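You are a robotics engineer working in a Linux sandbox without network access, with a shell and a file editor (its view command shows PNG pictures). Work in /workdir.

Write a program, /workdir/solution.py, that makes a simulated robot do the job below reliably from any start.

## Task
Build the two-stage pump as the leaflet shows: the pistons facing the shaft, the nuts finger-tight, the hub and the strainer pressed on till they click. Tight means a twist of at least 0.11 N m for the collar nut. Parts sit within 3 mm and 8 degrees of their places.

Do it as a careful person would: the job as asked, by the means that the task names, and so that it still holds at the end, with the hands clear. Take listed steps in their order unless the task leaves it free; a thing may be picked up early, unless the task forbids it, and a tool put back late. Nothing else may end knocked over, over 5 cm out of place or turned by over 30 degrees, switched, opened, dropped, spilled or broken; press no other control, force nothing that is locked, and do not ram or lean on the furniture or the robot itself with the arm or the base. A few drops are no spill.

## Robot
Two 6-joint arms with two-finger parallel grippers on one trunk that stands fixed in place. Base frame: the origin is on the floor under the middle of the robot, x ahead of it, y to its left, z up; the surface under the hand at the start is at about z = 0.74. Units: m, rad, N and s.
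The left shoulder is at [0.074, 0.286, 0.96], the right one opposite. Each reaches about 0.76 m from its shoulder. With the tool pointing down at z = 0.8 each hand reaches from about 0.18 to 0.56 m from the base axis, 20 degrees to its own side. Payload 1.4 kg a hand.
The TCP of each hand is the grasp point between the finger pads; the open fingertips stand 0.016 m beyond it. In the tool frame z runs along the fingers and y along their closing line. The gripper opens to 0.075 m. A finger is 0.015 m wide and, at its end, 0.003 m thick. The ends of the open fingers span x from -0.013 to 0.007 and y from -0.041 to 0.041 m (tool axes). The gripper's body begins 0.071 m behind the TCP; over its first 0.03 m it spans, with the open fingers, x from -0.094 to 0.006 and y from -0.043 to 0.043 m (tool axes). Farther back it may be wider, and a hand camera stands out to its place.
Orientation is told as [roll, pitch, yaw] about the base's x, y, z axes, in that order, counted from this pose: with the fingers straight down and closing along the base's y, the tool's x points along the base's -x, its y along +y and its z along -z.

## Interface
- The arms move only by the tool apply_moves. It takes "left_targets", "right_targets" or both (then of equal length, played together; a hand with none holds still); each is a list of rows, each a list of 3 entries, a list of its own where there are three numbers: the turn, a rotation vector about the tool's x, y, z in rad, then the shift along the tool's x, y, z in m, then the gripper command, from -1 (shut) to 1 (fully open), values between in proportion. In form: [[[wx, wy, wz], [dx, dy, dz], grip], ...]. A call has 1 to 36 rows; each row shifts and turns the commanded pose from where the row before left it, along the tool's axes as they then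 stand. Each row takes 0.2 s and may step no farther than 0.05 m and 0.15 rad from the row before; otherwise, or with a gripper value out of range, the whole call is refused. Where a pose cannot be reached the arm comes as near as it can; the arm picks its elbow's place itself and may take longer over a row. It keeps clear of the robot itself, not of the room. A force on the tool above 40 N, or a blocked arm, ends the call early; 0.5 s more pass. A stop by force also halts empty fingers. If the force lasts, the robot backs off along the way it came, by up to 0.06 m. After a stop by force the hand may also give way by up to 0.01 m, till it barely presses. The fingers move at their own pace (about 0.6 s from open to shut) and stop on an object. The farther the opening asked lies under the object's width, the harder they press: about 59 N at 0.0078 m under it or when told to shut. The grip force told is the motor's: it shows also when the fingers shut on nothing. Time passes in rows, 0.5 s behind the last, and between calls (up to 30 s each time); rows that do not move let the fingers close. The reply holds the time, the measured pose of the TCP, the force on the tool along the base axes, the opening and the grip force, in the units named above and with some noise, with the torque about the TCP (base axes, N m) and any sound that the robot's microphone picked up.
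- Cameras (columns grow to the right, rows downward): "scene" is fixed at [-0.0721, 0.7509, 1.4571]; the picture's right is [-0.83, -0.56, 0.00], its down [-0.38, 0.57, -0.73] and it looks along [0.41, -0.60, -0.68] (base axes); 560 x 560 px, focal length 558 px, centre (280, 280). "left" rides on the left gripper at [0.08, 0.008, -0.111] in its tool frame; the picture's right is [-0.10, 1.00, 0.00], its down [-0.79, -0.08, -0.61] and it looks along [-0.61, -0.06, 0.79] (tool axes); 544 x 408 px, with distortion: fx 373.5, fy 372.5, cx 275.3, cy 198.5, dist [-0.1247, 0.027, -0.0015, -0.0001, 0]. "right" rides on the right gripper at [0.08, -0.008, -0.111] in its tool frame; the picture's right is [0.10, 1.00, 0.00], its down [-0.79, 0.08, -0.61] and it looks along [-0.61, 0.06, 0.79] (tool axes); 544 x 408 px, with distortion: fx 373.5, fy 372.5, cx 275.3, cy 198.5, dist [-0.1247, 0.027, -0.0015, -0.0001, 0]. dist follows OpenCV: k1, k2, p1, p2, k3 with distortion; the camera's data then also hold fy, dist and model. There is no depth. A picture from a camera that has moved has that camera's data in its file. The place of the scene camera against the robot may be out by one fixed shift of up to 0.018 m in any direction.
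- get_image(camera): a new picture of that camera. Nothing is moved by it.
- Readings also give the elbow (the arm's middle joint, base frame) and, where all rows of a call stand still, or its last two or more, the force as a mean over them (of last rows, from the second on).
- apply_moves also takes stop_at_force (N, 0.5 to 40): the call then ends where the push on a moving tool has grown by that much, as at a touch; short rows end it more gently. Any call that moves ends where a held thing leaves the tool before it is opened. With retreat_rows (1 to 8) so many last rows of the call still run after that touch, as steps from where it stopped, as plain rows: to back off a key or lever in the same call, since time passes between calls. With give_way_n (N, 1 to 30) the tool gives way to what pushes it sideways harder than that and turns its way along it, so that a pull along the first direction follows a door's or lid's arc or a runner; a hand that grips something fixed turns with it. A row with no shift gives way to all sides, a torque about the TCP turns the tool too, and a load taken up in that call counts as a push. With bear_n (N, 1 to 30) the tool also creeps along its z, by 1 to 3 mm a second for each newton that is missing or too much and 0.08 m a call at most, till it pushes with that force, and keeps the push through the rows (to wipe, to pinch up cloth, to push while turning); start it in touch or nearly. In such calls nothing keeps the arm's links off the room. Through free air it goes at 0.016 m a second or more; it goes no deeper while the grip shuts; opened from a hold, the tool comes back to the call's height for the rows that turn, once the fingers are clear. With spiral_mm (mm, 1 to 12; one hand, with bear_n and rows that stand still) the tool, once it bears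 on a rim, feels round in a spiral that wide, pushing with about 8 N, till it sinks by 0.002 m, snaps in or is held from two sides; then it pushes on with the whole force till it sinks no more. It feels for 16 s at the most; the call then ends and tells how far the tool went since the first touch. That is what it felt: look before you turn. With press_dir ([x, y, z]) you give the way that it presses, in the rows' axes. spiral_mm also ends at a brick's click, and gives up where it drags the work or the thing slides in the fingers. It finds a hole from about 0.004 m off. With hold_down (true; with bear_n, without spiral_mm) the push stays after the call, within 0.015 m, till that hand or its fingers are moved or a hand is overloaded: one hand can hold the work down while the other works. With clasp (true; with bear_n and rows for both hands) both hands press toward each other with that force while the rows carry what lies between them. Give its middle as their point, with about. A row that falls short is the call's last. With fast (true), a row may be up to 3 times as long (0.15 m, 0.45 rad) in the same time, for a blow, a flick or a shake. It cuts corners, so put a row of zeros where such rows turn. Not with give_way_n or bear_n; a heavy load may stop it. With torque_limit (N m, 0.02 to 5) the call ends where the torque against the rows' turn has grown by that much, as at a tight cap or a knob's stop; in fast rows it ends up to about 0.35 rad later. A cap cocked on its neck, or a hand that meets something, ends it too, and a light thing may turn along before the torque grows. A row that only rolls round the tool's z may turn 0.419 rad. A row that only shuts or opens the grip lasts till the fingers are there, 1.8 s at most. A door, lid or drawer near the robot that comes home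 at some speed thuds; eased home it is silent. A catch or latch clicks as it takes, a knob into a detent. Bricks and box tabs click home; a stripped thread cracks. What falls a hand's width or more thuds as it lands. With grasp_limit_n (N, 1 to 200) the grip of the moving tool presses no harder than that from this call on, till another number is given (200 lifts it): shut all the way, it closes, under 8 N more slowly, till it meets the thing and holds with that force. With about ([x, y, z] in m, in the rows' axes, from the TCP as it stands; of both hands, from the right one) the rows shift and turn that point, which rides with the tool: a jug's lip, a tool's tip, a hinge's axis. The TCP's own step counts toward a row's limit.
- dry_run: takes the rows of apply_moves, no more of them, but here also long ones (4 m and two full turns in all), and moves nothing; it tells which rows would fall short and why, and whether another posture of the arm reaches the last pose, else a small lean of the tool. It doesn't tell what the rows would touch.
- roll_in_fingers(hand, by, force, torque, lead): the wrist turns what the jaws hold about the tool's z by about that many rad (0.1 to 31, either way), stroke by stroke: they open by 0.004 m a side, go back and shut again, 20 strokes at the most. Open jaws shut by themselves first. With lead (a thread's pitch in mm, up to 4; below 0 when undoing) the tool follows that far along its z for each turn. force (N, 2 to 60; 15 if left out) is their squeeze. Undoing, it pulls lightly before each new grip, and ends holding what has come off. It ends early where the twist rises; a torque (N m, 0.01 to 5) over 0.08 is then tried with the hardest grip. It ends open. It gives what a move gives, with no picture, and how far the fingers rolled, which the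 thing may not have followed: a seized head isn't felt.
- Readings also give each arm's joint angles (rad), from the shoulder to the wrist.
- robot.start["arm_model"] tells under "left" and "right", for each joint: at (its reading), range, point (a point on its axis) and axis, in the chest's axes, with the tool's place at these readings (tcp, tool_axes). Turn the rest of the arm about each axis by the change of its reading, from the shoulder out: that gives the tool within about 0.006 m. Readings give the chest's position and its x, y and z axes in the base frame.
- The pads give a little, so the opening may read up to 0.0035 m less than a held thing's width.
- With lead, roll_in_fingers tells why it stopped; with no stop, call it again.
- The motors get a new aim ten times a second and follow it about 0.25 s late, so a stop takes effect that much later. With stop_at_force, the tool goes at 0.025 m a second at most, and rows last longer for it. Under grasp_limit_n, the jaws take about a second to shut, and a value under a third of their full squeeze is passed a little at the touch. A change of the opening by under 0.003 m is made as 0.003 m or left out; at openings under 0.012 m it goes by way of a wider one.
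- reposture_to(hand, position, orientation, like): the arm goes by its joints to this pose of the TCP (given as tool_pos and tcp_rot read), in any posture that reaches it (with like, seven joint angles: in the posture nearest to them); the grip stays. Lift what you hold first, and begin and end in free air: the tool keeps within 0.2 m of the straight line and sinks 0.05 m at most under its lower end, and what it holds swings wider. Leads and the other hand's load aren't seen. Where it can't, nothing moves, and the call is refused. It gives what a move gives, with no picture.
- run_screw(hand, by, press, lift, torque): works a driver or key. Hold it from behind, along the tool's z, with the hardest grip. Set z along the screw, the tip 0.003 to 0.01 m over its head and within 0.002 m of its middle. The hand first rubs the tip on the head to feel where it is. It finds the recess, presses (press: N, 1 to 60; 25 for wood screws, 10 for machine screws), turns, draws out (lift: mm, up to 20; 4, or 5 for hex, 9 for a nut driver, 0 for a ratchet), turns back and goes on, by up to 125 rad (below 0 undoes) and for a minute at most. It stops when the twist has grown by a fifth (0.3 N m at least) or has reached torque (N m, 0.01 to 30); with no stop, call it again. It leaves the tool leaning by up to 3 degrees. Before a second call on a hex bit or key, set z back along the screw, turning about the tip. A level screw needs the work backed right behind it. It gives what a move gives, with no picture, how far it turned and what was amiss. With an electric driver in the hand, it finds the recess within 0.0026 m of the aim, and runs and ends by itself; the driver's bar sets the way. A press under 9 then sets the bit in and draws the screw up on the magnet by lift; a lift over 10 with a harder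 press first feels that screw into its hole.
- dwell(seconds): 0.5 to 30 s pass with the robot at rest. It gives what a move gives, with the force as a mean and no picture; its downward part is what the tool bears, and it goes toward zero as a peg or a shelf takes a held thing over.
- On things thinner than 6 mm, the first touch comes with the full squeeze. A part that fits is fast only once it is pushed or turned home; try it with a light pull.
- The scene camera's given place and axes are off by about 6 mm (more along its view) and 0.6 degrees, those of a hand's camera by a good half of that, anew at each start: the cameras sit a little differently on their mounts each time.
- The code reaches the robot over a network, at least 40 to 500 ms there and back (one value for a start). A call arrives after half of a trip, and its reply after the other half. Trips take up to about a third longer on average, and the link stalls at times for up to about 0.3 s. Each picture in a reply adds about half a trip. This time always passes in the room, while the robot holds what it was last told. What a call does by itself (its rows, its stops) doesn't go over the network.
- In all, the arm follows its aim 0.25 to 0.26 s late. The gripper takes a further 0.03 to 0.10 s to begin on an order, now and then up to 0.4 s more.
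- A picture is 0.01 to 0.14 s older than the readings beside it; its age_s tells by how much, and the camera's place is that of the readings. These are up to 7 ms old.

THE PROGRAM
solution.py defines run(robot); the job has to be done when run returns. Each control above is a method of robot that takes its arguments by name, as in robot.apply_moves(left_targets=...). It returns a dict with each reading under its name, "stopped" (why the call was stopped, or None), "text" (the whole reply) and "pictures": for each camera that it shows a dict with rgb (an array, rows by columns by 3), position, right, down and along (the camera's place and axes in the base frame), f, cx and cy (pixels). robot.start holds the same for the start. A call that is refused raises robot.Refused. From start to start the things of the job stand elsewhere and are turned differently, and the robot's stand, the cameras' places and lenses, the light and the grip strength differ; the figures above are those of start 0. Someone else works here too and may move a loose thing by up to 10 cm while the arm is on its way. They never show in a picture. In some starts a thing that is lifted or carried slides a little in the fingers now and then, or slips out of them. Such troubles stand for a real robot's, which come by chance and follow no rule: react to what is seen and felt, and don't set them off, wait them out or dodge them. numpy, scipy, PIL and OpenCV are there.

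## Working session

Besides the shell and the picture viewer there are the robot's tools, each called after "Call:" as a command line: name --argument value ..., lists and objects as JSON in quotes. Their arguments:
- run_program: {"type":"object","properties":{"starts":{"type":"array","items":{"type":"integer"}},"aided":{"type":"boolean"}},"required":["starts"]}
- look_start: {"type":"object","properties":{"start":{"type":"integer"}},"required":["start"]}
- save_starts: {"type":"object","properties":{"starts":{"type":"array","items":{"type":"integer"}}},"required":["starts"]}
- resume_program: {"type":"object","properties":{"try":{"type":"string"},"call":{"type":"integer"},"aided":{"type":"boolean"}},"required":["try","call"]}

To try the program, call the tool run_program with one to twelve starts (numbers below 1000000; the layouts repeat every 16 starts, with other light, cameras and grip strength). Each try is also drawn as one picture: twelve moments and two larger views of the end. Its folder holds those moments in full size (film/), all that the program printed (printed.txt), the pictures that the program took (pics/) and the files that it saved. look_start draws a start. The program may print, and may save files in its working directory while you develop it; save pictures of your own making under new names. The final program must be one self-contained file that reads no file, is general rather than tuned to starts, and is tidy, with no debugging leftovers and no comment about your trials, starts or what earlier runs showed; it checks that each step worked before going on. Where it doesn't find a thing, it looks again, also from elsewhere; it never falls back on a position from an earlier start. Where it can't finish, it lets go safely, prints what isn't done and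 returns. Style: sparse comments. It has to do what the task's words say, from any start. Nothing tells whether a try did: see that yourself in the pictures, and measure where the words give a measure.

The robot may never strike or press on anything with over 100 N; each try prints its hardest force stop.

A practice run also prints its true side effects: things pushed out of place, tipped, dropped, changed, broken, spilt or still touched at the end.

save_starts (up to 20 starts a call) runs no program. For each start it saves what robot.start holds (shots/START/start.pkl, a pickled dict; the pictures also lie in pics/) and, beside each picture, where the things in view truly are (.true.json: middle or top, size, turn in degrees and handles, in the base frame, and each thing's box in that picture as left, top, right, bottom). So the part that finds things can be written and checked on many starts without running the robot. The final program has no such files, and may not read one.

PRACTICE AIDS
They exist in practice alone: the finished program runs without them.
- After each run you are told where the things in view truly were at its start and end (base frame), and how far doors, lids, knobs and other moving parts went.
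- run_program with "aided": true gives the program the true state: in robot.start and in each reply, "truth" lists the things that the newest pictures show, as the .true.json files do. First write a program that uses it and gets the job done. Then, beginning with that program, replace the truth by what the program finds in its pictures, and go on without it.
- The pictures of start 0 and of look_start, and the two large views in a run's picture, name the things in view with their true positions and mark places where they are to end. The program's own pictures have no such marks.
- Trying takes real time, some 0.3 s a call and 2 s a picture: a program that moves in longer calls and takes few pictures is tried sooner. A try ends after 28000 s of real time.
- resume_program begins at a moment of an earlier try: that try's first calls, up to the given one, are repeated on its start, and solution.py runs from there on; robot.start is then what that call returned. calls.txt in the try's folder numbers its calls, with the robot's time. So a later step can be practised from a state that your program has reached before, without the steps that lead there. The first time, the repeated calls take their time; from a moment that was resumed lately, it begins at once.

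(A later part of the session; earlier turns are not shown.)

View /workdir/tmp/a.png

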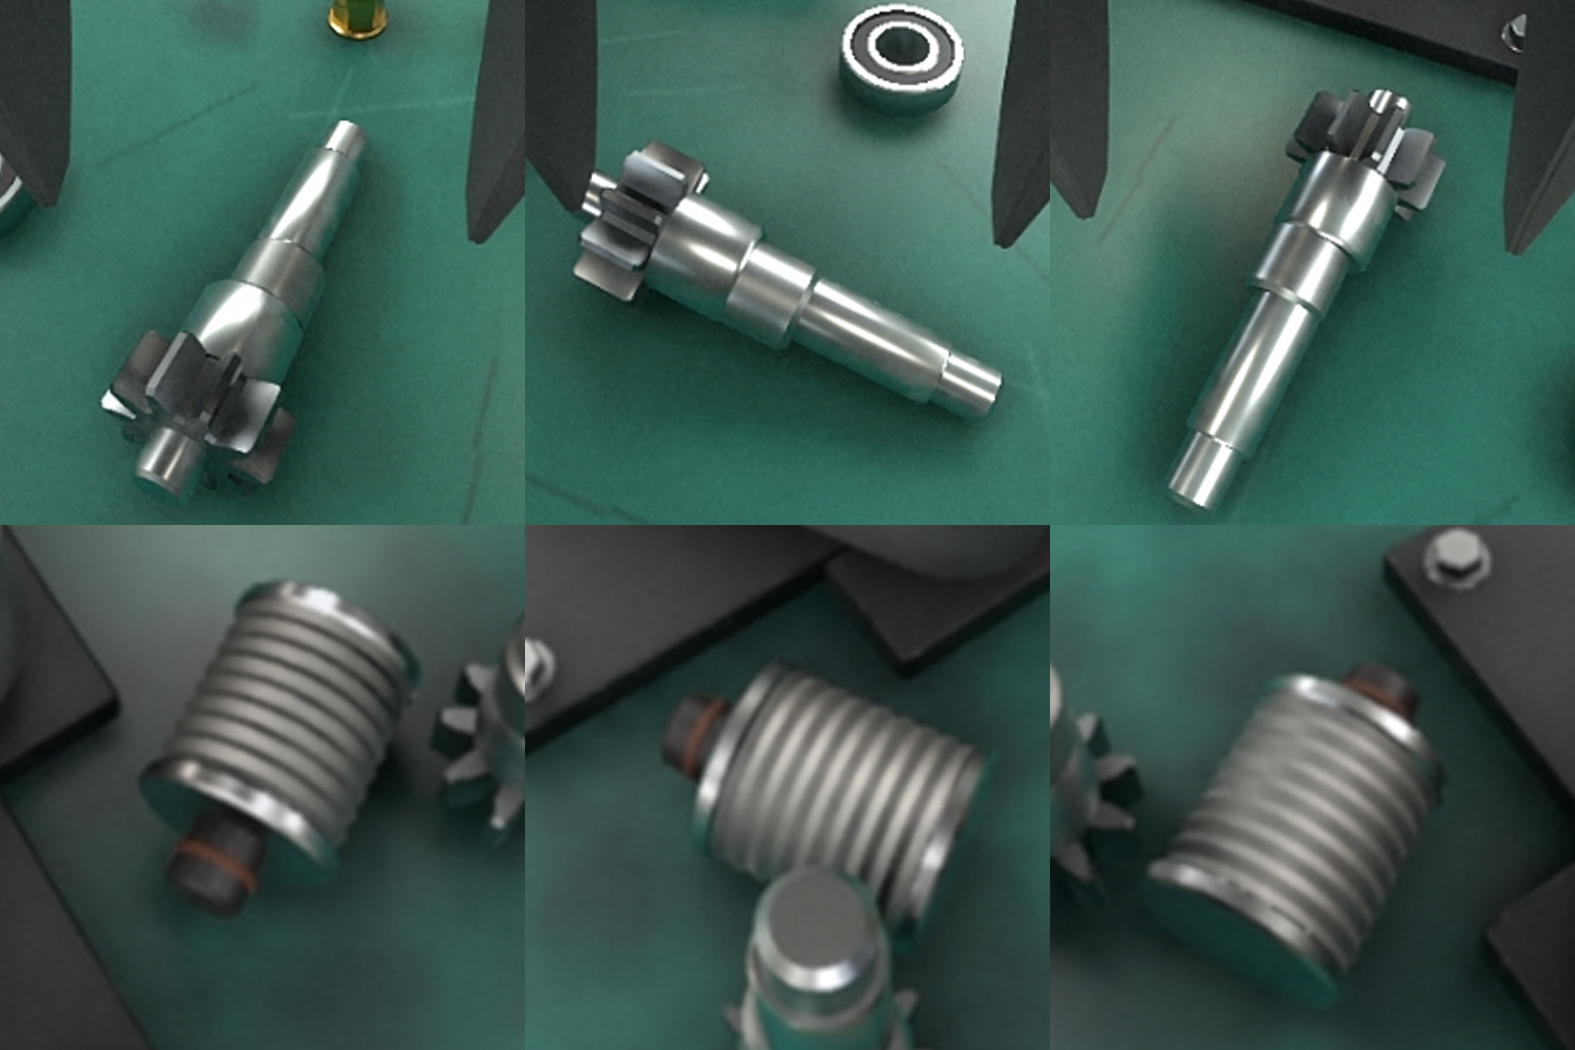

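```bash
cd /workdir; ls; ls src dev tmp runs; wc -l src/* dev/*.py
```

```text
dev
pics
runs
shots
solution.py
src
start0
tmp
dev:
ba0.py
dl.py
e2.py
e3.py
e4.py
geo.py
lib.py
t1.py
t2.py
t3.py
t4.py
t5.py
t6.py
xlib.py

runs:
002_start1
003_start14
004_start14
005_start14
006_start14
007_start14
008_start11
008_start9

src:
00_base.py
10_shape.py
20_view.py

tmp:
a.png
b.png
kin14.pkl
m0.png
m1.png
m2.png
m3.png
mont.py
pumps.pkl
tr.py
   84 src/00_base.py
  185 src/10_shape.py
  126 src/20_view.py
   30 dev/ba0.py
   29 dev/dl.py
   19 dev/e2.py
   38 dev/e3.py
   13 dev/e4.py
   50 dev/geo.py
   16 dev/lib.py
   22 dev/t1.py
   25 dev/t2.py
   33 dev/t3.py
   59 dev/t4.py
   33 dev/t5.py
   38 dev/t6.py
   96 dev/xlib.py
  896 total
```

```bash
cd /workdir; cat src/00_base.py src/10_shape.py src/20_view.py
```

```text
"""Assembles the two-stage pump of the leaflet with two arms and their hand cameras."""
import math

import cv2
import numpy as np
from scipy.spatial import ConvexHull
from scipy.spatial.transform import Rotation

MM = 1e-3
DEG = math.pi / 180
X, Y, Z = np.eye(3)


# ---------------------------------------------------------------- rigid frames

def rot(vector):
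    return cv2.Rodrigues(np.array(vector, float))[0]


def rotvec(matrix):
    return Rotation.from_matrix(matrix[:3, :3]).as_rotvec()


def frame(position=(0, 0, 0), rotation=None):
    result = np.eye(4)
    result[:3, 3] = position
    if rotation is not None:
        result[:3, :3] = rotation
    return result


def flat(x=0.0, y=0.0, z=0.0, yaw=0.0):
    return frame((x, y, z), rot(Z * yaw))


def twist(vector):
    return frame(vector[:3], rot(vector[3:]))


def untwist(pose):
    return np.r_[pose[:3, 3], rotvec(pose)]


def inv(pose):
    return frame(-pose[:3, :3].T @ pose[:3, 3], pose[:3, :3].T)


def carry(pose, points):
    return np.asarray(points) @ pose[:3, :3].T + pose[:3, 3]


def shifted(pose, vector):
    return frame(pose[:3, 3] + vector, pose[:3, :3])


def turned(pose, vector, about=None):
    about = pose[:3, 3] if about is None else about
    return frame(about, rot(vector)) @ frame(-about) @ pose


def yaw_of(pose):
    return math.atan2(pose[1, 0], pose[0, 0])


def tilt_of(pose):
    return math.acos(np.clip(pose[2, 2], -1, 1))


def wrap(angle, period=2 * math.pi):
    return (angle + period / 2) % period - period / 2


def norm(vector):
    return np.linalg.norm(vector, axis=-1)


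def unit(vector):
    return vector / np.maximum(norm(vector)[..., None], 1e-12)


def polar(radius, angle):
    return np.stack([radius * np.cos(angle), radius * np.sin(angle)], -1)


# ---------------------------------------------------------------- solid models (drawn in mm)

def circle(radius, at=(0, 0)):
    return polar(radius, np.arange(48) * math.pi / 24) + at


def box(x0, x1, y0, y1):
    return np.array([[x0, y0], [x1, y0], [x1, y1], [x0, y1]], float)


def hexagon(across, at=(0, 0), turn=0.0):
    return polar(across / math.sqrt(3), turn + np.arange(6) * math.pi / 3) + at


def around(*outlines):
    points = np.vstack(outlines)
    return points[ConvexHull(points).vertices]


def spun(outline, angle):
    return np.asarray(outline, float) @ rot(Z * angle)[:2, :2].T


class Prism:
    def __init__(self, outline, z0, z1, colour=None, cut=False, pose=None, rims=(1, 1), sides=1):
        self.outline, self.z0, self.z1 = np.asarray(outline, float), z0, z1
        self.colour, self.cut, self.rims, self.sides = colour, cut, rims, sides
        self.pose = np.eye(4) if pose is None else pose
        self.origin = self.outline.min(0) - 1
        self.mask = np.zeros(tuple((np.ptp(self.outline, axis=0) * 5 + 11).astype(int))[::-1], np.uint8)
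        cv2.fillPoly(self.mask, [np.round((self.outline - self.origin) * 80).astype(np.int32)], 1, shift=4)

    def corners(self):
        return carry(self.pose, np.vstack([np.c_[self.outline, np.full(len(self.outline), z)]
                                           for z in (self.z0, self.z1)]))

    def holds(self, points):
        local = carry(inv(self.pose), points)
        cell = np.clip(np.round((local[:, :2] - self.origin) * 5), 0, np.array(self.mask.shape[::-1]) - 1).astype(int)
        return (self.mask[cell[:, 1], cell[:, 0]] > 0) & (local[:, 2] > self.z0) & (local[:, 2] < self.z1)

    def edges(self, step):
        """Rows of point, tangent, two face normals, weight and the smoothness of the side there."""
        ring = np.c_[self.outline, np.zeros(len(self.outline))]
        legs = np.roll(ring, -1, 0) - ring
        out = np.cross(unit(legs), Z)
        stations = np.r_[0, np.cumsum(norm(legs))]
        count = max(16, int(stations[-1] / step))
        along = (np.arange(count) + 0.5) * stations[-1] / count
        leg = np.searchsorted(stations, along) - 1
        points = ring[leg] + unit(legs)[leg] * (along - stations[leg])[:, None]
        rows = []
        for z, up, weight in zip((self.z0, self.z1), (-Z, Z), self.rims):
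            rows.append(np.c_[points + Z * z, unit(legs)[leg], out[leg], np.tile(np.r_[up, weight, 0], (count, 1))])
        before = np.roll(out, 1, 0)
        smooth = (before * out).sum(1) > 0.9
        levels = max(1, int((self.z1 - self.z0) / step))
        for z in self.z0 + (np.arange(levels) + 0.5) * (self.z1 - self.z0) / levels:
            rows.append(np.c_[ring + Z * z, np.tile(Z, (len(ring), 1)), before, out,
                              np.full(len(ring), self.sides), smooth])
        rows = np.vstack(rows)
        rows[:, :3] = carry(self.pose, rows[:, :3])
        rows[:, 3:12] = (rows[:, 3:12].reshape(-1, 3) @ self.pose[:3, :3].T).reshape(-1, 9)
        return rows

    def faces(self, step):
        """Rows of point and normal on both ends."""
        low, high = self.outline.min(0), self.outline.max(0)
        grid = np.mgrid[low[0]:high[0]:step, low[1]:high[1]:step].reshape(2, -1).T + step / 3
        rows = np.vstack([np.c_[grid, np.tile(np.r_[z, up], (len(grid), 1))] for z, up in ((self.z0, -Z), (self.z1, Z))])
        return np.c_[carry(self.pose, rows[:, :3]), rows[:, 3:] @ self.pose[:3, :3].T]


class Wedge:
    """The convex hull of some points."""
    colour, cut = None, False

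    def __init__(self, points, weight=1):
        self.hull, self.weight = ConvexHull(np.array(points, float)), weight

    def corners(self):
        return self.hull.points

    def holds(self, points):
        return (points @ self.hull.equations[:, :3].T + self.hull.equations[:, 3] < 0).all(1)

    def edges(self, step):
        rows, normals = [], self.hull.equations[:, :3]
        for face, others in enumerate(self.hull.neighbors):
            for k, other in enumerate(others):
                if other > face and normals[face] @ normals[other] < 0.94:
                    a, b = self.hull.points[np.delete(self.hull.simplices[face], k)]
                    count = int(norm(b - a) / step) + 1
                    rows += [np.r_[a + (b - a) * (i + 0.5) / count, unit(b - a), normals[face], normals[other],
                                   self.weight, 0] for i in range(count)]
        return np.array(rows)


def hole(outline, z0, z1, **options):
    return Prism(outline, z0, z1, cut=True, **options)


class Shape:
    """A solid made of pieces added and cut in turn, with the edges and colours that a camera sees of it."""

    def __init__(self, pieces, step=1.5, cell=0.6):
        self.pieces, self.cell = pieces, cell * MM
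        corners = np.vstack([piece.corners() for piece in pieces if not piece.cut])
        self.low, self.high = corners.min(0) * MM, corners.max(0) * MM
        self.middle, self.radius = (self.low + self.high) / 2, norm(self.high - self.low) / 2
        self.hull = corners[ConvexHull(corners).vertices] * MM
        self.voxels = self._voxels(cell)
        self._edges(step)
        self._colours(step)

    def _piece_at(self, points):
        which = np.full(len(points), -1)
        for index, piece in enumerate(self.pieces):
            which[piece.holds(points)] = -1 if piece.cut else index
        return which

    def _voxels(self, cell):
        size = np.ceil((self.high - self.low) / self.cell).astype(int) + 2
        voxels = np.zeros(size, bool)
        for piece in self.pieces:
            span = (piece.corners() * MM - self.low) / self.cell + 1
            first, last = np.maximum(span.min(0).astype(int), 1), np.minimum(span.max(0).astype(int) + 1, size - 1)
            part = tuple(slice(a, b) for a, b in zip(first, last))
            centres = (np.mgrid[part].reshape(3, -1).T - 0.5) * cell + self.low / MM
            voxels[part][piece.holds(centres).reshape(last - first)] = not piece.cut
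        return voxels

    def _edges(self, step):
        rows = np.vstack([piece.edges(step) for piece in self.pieces])
        rows = rows[rows[:, 12] > 0]
        smooth = rows[:, 13] > 0
        first = unit(rows[:, 6:9] + rows[:, 9:12])
        second = np.cross(rows[:, 3:6], first)
        sides = np.array([first, second, -first, -second])
        filled = np.array([self._piece_at(rows[:, :3] + 0.45 * side) for side in sides])
        paint = np.array([str(piece.colour) for piece in self.pieces] + ["air"])[filled]
        count = (filled >= 0).sum(0)
        two_tone = (count == 2) & np.array([len(set(column)) > 2 for column in paint.T])
        keep = np.where(smooth, (filled[0] >= 0) != (filled[2] >= 0), (count % 2 == 1) | two_tone)
        rows, away = rows[keep], unit(((filled < 0)[..., None] * sides).sum(0))[keep]
        self.points, self.tangents, self.weights = rows[:, :3] * MM, rows[:, 3:6], rows[:, 12]
        self.normals, self.smooth = rows[:, 6:12].reshape(-1, 2, 3), smooth[keep]
        self.away = np.where(self.smooth[:, None], first[keep] * np.where(filled[0, keep] < 0, 1, -1)[:, None], away)

    def _colours(self, step):
        spots, self.colours = [np.zeros((0, 6))], []
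        for index, piece in enumerate(self.pieces):
            if piece.colour:
                rows = piece.faces(1.6 * step)
                inner = np.all([self._piece_at(rows[:, :3] - 0.2 * rows[:, 3:] + 0.8 * side) == index
                                for side in np.vstack([piece.pose[:3, :2].T, -piece.pose[:3, :2].T])], 0)
                rows = rows[inner & (self._piece_at(rows[:, :3] + 0.3 * rows[:, 3:]) < 0)]
                spots.append(rows)
                self.colours += [piece.colour] * len(rows)
        spots = np.vstack(spots)
        self.spots, self.spot_normals, self.colours = spots[:, :3] * MM, spots[:, 3:], np.array(self.colours)

    def holds(self, points):
        cell = np.clip((points - self.low) / self.cell + 1, 0, np.array(self.voxels.shape) - 1).astype(np.int32)
        return self.voxels[cell[..., 0], cell[..., 1], cell[..., 2]]

    def hides(self, points, eye):
        rays = eye - points
        rays = np.where(np.abs(rays) < 1e-9, 1e-9, rays)
        near, far = (self.low - points) / rays, (self.high - points) / rays
        enter, leave = np.maximum(np.minimum(near, far).max(1), 0), np.minimum(np.maximum(near, far).min(1), 1)
        hit = enter < leave
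        if hit.any():
            count = int(min(70, ((leave - enter) * norm(rays))[hit].max() / self.cell / 1.5)) + 2
            steps = enter[hit, None] + (leave - enter)[hit, None] * np.linspace(0, 1, count) ** 1.3
            hit[hit] = self.holds(points[hit, None] + rays[hit, None] * steps[..., None]).any(1)
        return hit

    def outline(self, eye):
        """Indices of the edge samples that can be seen from the eye."""
        facing = np.einsum("ijk,ik->ij", self.normals, eye - self.points)
        index = np.flatnonzero(~self.smooth | (facing[:, 0] * facing[:, 1] < 0))
        return index[~self.hides(self.points[index] + self.away[index] * self.cell * 1.2, eye)]


# ---------------------------------------------------------------- pictures and model fitting

class View:
    """A picture with the pose of its camera; `blocked` marks the pixels that show the fingers."""

    def __init__(self, picture):
        self.rgb = picture["rgb"]
        axes = np.array([picture["right"], picture["down"], picture["along"]], float).T
        self.told = frame(picture["position"], Rotation.from_matrix(axes).as_matrix())
        self.pose = self.told
        self.focal = np.array([picture["f"], picture.get("fy", picture["f"])])
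        self.centre = np.array([picture["cx"], picture["cy"]])
        self.dist = np.array(picture.get("dist", np.zeros(5)), float)
        self.blocked = np.zeros(self.rgb.shape[:2], bool)
        self._slopes = None

    @property
    def slopes(self):
        if self._slopes is None:
            tone = cv2.GaussianBlur(np.sqrt(self.rgb.astype(np.float32) + 10) * 16, (0, 0), 0.6)
            self._slopes = [cv2.Scharr(tone, cv2.CV_32F, *order, scale=1 / 32) for order in ((1, 0), (0, 1))]
        return self._slopes

    def pixels(self, points):
        local = (points - self.pose[:3, 3]) @ self.pose[:3, :3]
        x, y = np.moveaxis(np.clip(local[..., :2] / np.maximum(local[..., 2:], 1e-3), -1.3, 1.3), -1, 0)
        k1, k2, p1, p2, k3 = self.dist
        r2 = x * x + y * y
        gain = 1 + r2 * (k1 + r2 * (k2 + r2 * k3))
        return np.stack([x * gain + 2 * p1 * x * y + p2 * (r2 + 2 * x * x),
                         y * gain + p1 * (r2 + 2 * y * y) + 2 * p2 * x * y], -1) * self.focal + self.centre

    def on_level(self, pixels, height):
        matrix = np.array([[self.focal[0], 0, self.centre[0]], [0, self.focal[1], self.centre[1]], [0, 0, 1]])
        plain = cv2.undistortPoints(np.array(pixels, float).reshape(-1, 1, 2), matrix, self.dist)[:, 0]
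        rays = np.c_[plain, np.ones(len(plain))] @ self.pose[:3, :3].T
        return self.pose[:3, 3] + rays * ((height - self.pose[2, 3]) / np.minimum(rays[:, 2], -1e-3))[:, None]

    def shows(self, pixels, margin=3):
        size = np.array(self.rgb.shape[1::-1])
        cell = np.clip(np.round(pixels), 0, size - 1).astype(int)
        return ((pixels > margin) & (pixels < size - 1 - margin)).all(-1) & ~self.blocked[cell[..., 1], cell[..., 0]]

    def clear(self, points, others):
        """Which of the points are in the picture and hidden by none of the (shape, pose) pairs."""
        seen = self.shows(self.pixels(points))
        for shape, pose in others:
            if seen.any():
                back = inv(pose)
                seen[seen] = ~shape.hides(carry(back, points[seen]), carry(back, self.pose[:3, 3]))
        return seen

    def edges(self, shape, pose, others=()):
        """Visible edge samples of a shape: their indices, places, pixels, normals in the picture and weights."""
        index = shape.outline(carry(inv(pose), self.pose[:3, 3]))
        index = index[self.clear(carry(pose, shape.points[index] + shape.away[index] * 1.3 * MM), others)]
        points = carry(pose, shape.points[index])
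        pixels = self.pixels(points)
        along = self.pixels(points + shape.tangents[index] @ pose[:3, :3].T * 0.1 * MM) - pixels
        length = norm(along) * norm(points - self.pose[:3, 3]) / (0.1 * MM * self.focal[0])
        return index, points, pixels, unit(along)[:, ::-1] * [1, -1], shape.weights[index] * np.minimum(length, 1)

    def crossings(self, pixels, normals, reach):
        """Offsets and strengths of the picture's edges that lie across each normal."""
        offsets = np.arange(-reach - 0.5, reach + 0.6, 0.5)
        grid = (pixels[:, None] + normals[:, None] * offsets[:, None]).astype(np.float32)
        gx, gy = (cv2.remap(slope, grid, None, cv2.INTER_LINEAR) for slope in self.slopes)
        across = ((gx * normals[:, :1, None] + gy * normals[:, 1:, None]) ** 2).mean(2)
        power = np.sqrt(across)
        left, middle, right = power[:, :-2], power[:, 1:-1], power[:, 2:]
        aligned = (across / ((gx ** 2 + gy ** 2).mean(2) + 1e-6))[:, 1:-1] ** 2
        strength = (middle > left) & (middle >= right) & self.shows(grid[:, 1:-1], 1)
        strength = strength * aligned * middle ** 2 / (middle ** 2 + 5.0 ** 2)
        return offsets[1:-1] + 0.25 * (left - right) / np.minimum(left - 2 * middle + right, -1e-6), strength


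class Fit:
    """The pose at which some shapes lie on the edges of the pictures.

    Each sight is (view, shape, pose, others). All poses are moved alike: by `move`, a twist in the frame `about`
    whose expected size is `sigma`.
    """

    def __init__(self, sights, about, sigma, reaches=(6, 3, 2), start=None):
        sigma = np.maximum(sigma, 1e-7)
        prior = np.diag(sigma ** -2.0)
        state = np.zeros(6) if start is None else np.array(start, float)
        self.quality, self.count, self.info = 0.0, 0.0, np.zeros((6, 6))
        for reach in reaches:
            rows = [row for row in (self._rows(sight, about, state, reach) for sight in sights) if row]
            if not rows:
                break
            jacobian, offsets, strength, weight = (np.concatenate(column) for column in zip(*rows))
            step = np.zeros(6)
            for blur in np.geomspace(reach * 0.55, max(0.6, reach * 0.2), 7):
                pull = strength * np.exp(-0.5 * ((offsets - (jacobian @ step)[:, None]) / blur) ** 2)
                total = pull.sum(1)
                aim = (pull * offsets).sum(1) / (total + 1e-9)
                trust = weight * total / (total + 0.25) / (1.5 + blur) ** 2
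                self.info = jacobian.T @ (jacobian * trust[:, None])
                step = np.linalg.solve(self.info + prior, jacobian.T @ (trust * aim) - prior @ state)
            state = state + step
            match = (strength * np.exp(-0.5 * (offsets - (jacobian @ step)[:, None]) ** 2 / 0.9 ** 2)).max(1)
            self.count = weight.sum()
            self.quality = (weight * match).sum() / (self.count + 5)
        self.state = state
        self.spread = np.sqrt(np.diag(np.linalg.inv(self.info + prior)))
        self.move = about @ twist(state) @ inv(about)

    @staticmethod
    def _rows(sight, about, state, reach):
        view, shape, pose, others = sight
        moved = about @ twist(state)
        move = moved @ inv(about)
        others = [(other[0], move @ other[1]) if other[2:] else other for other in others]
        _, points, pixels, normals, weight = view.edges(shape, move @ pose, others)
        if len(points) == 0:
            return None
        axes = about[:3, :3].T
        nudges = [np.broadcast_to(axis, points.shape) for axis in axes]
        nudges += [np.cross(axis, points - moved[:3, 3]) for axis in axes]
        jacobian = np.stack([((view.pixels(points + 1e-5 * nudge) - pixels) * normals).sum(1) * 1e5
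                             for nudge in nudges], 1)
        return (jacobian, *view.crossings(pixels, normals, reach), weight)
```

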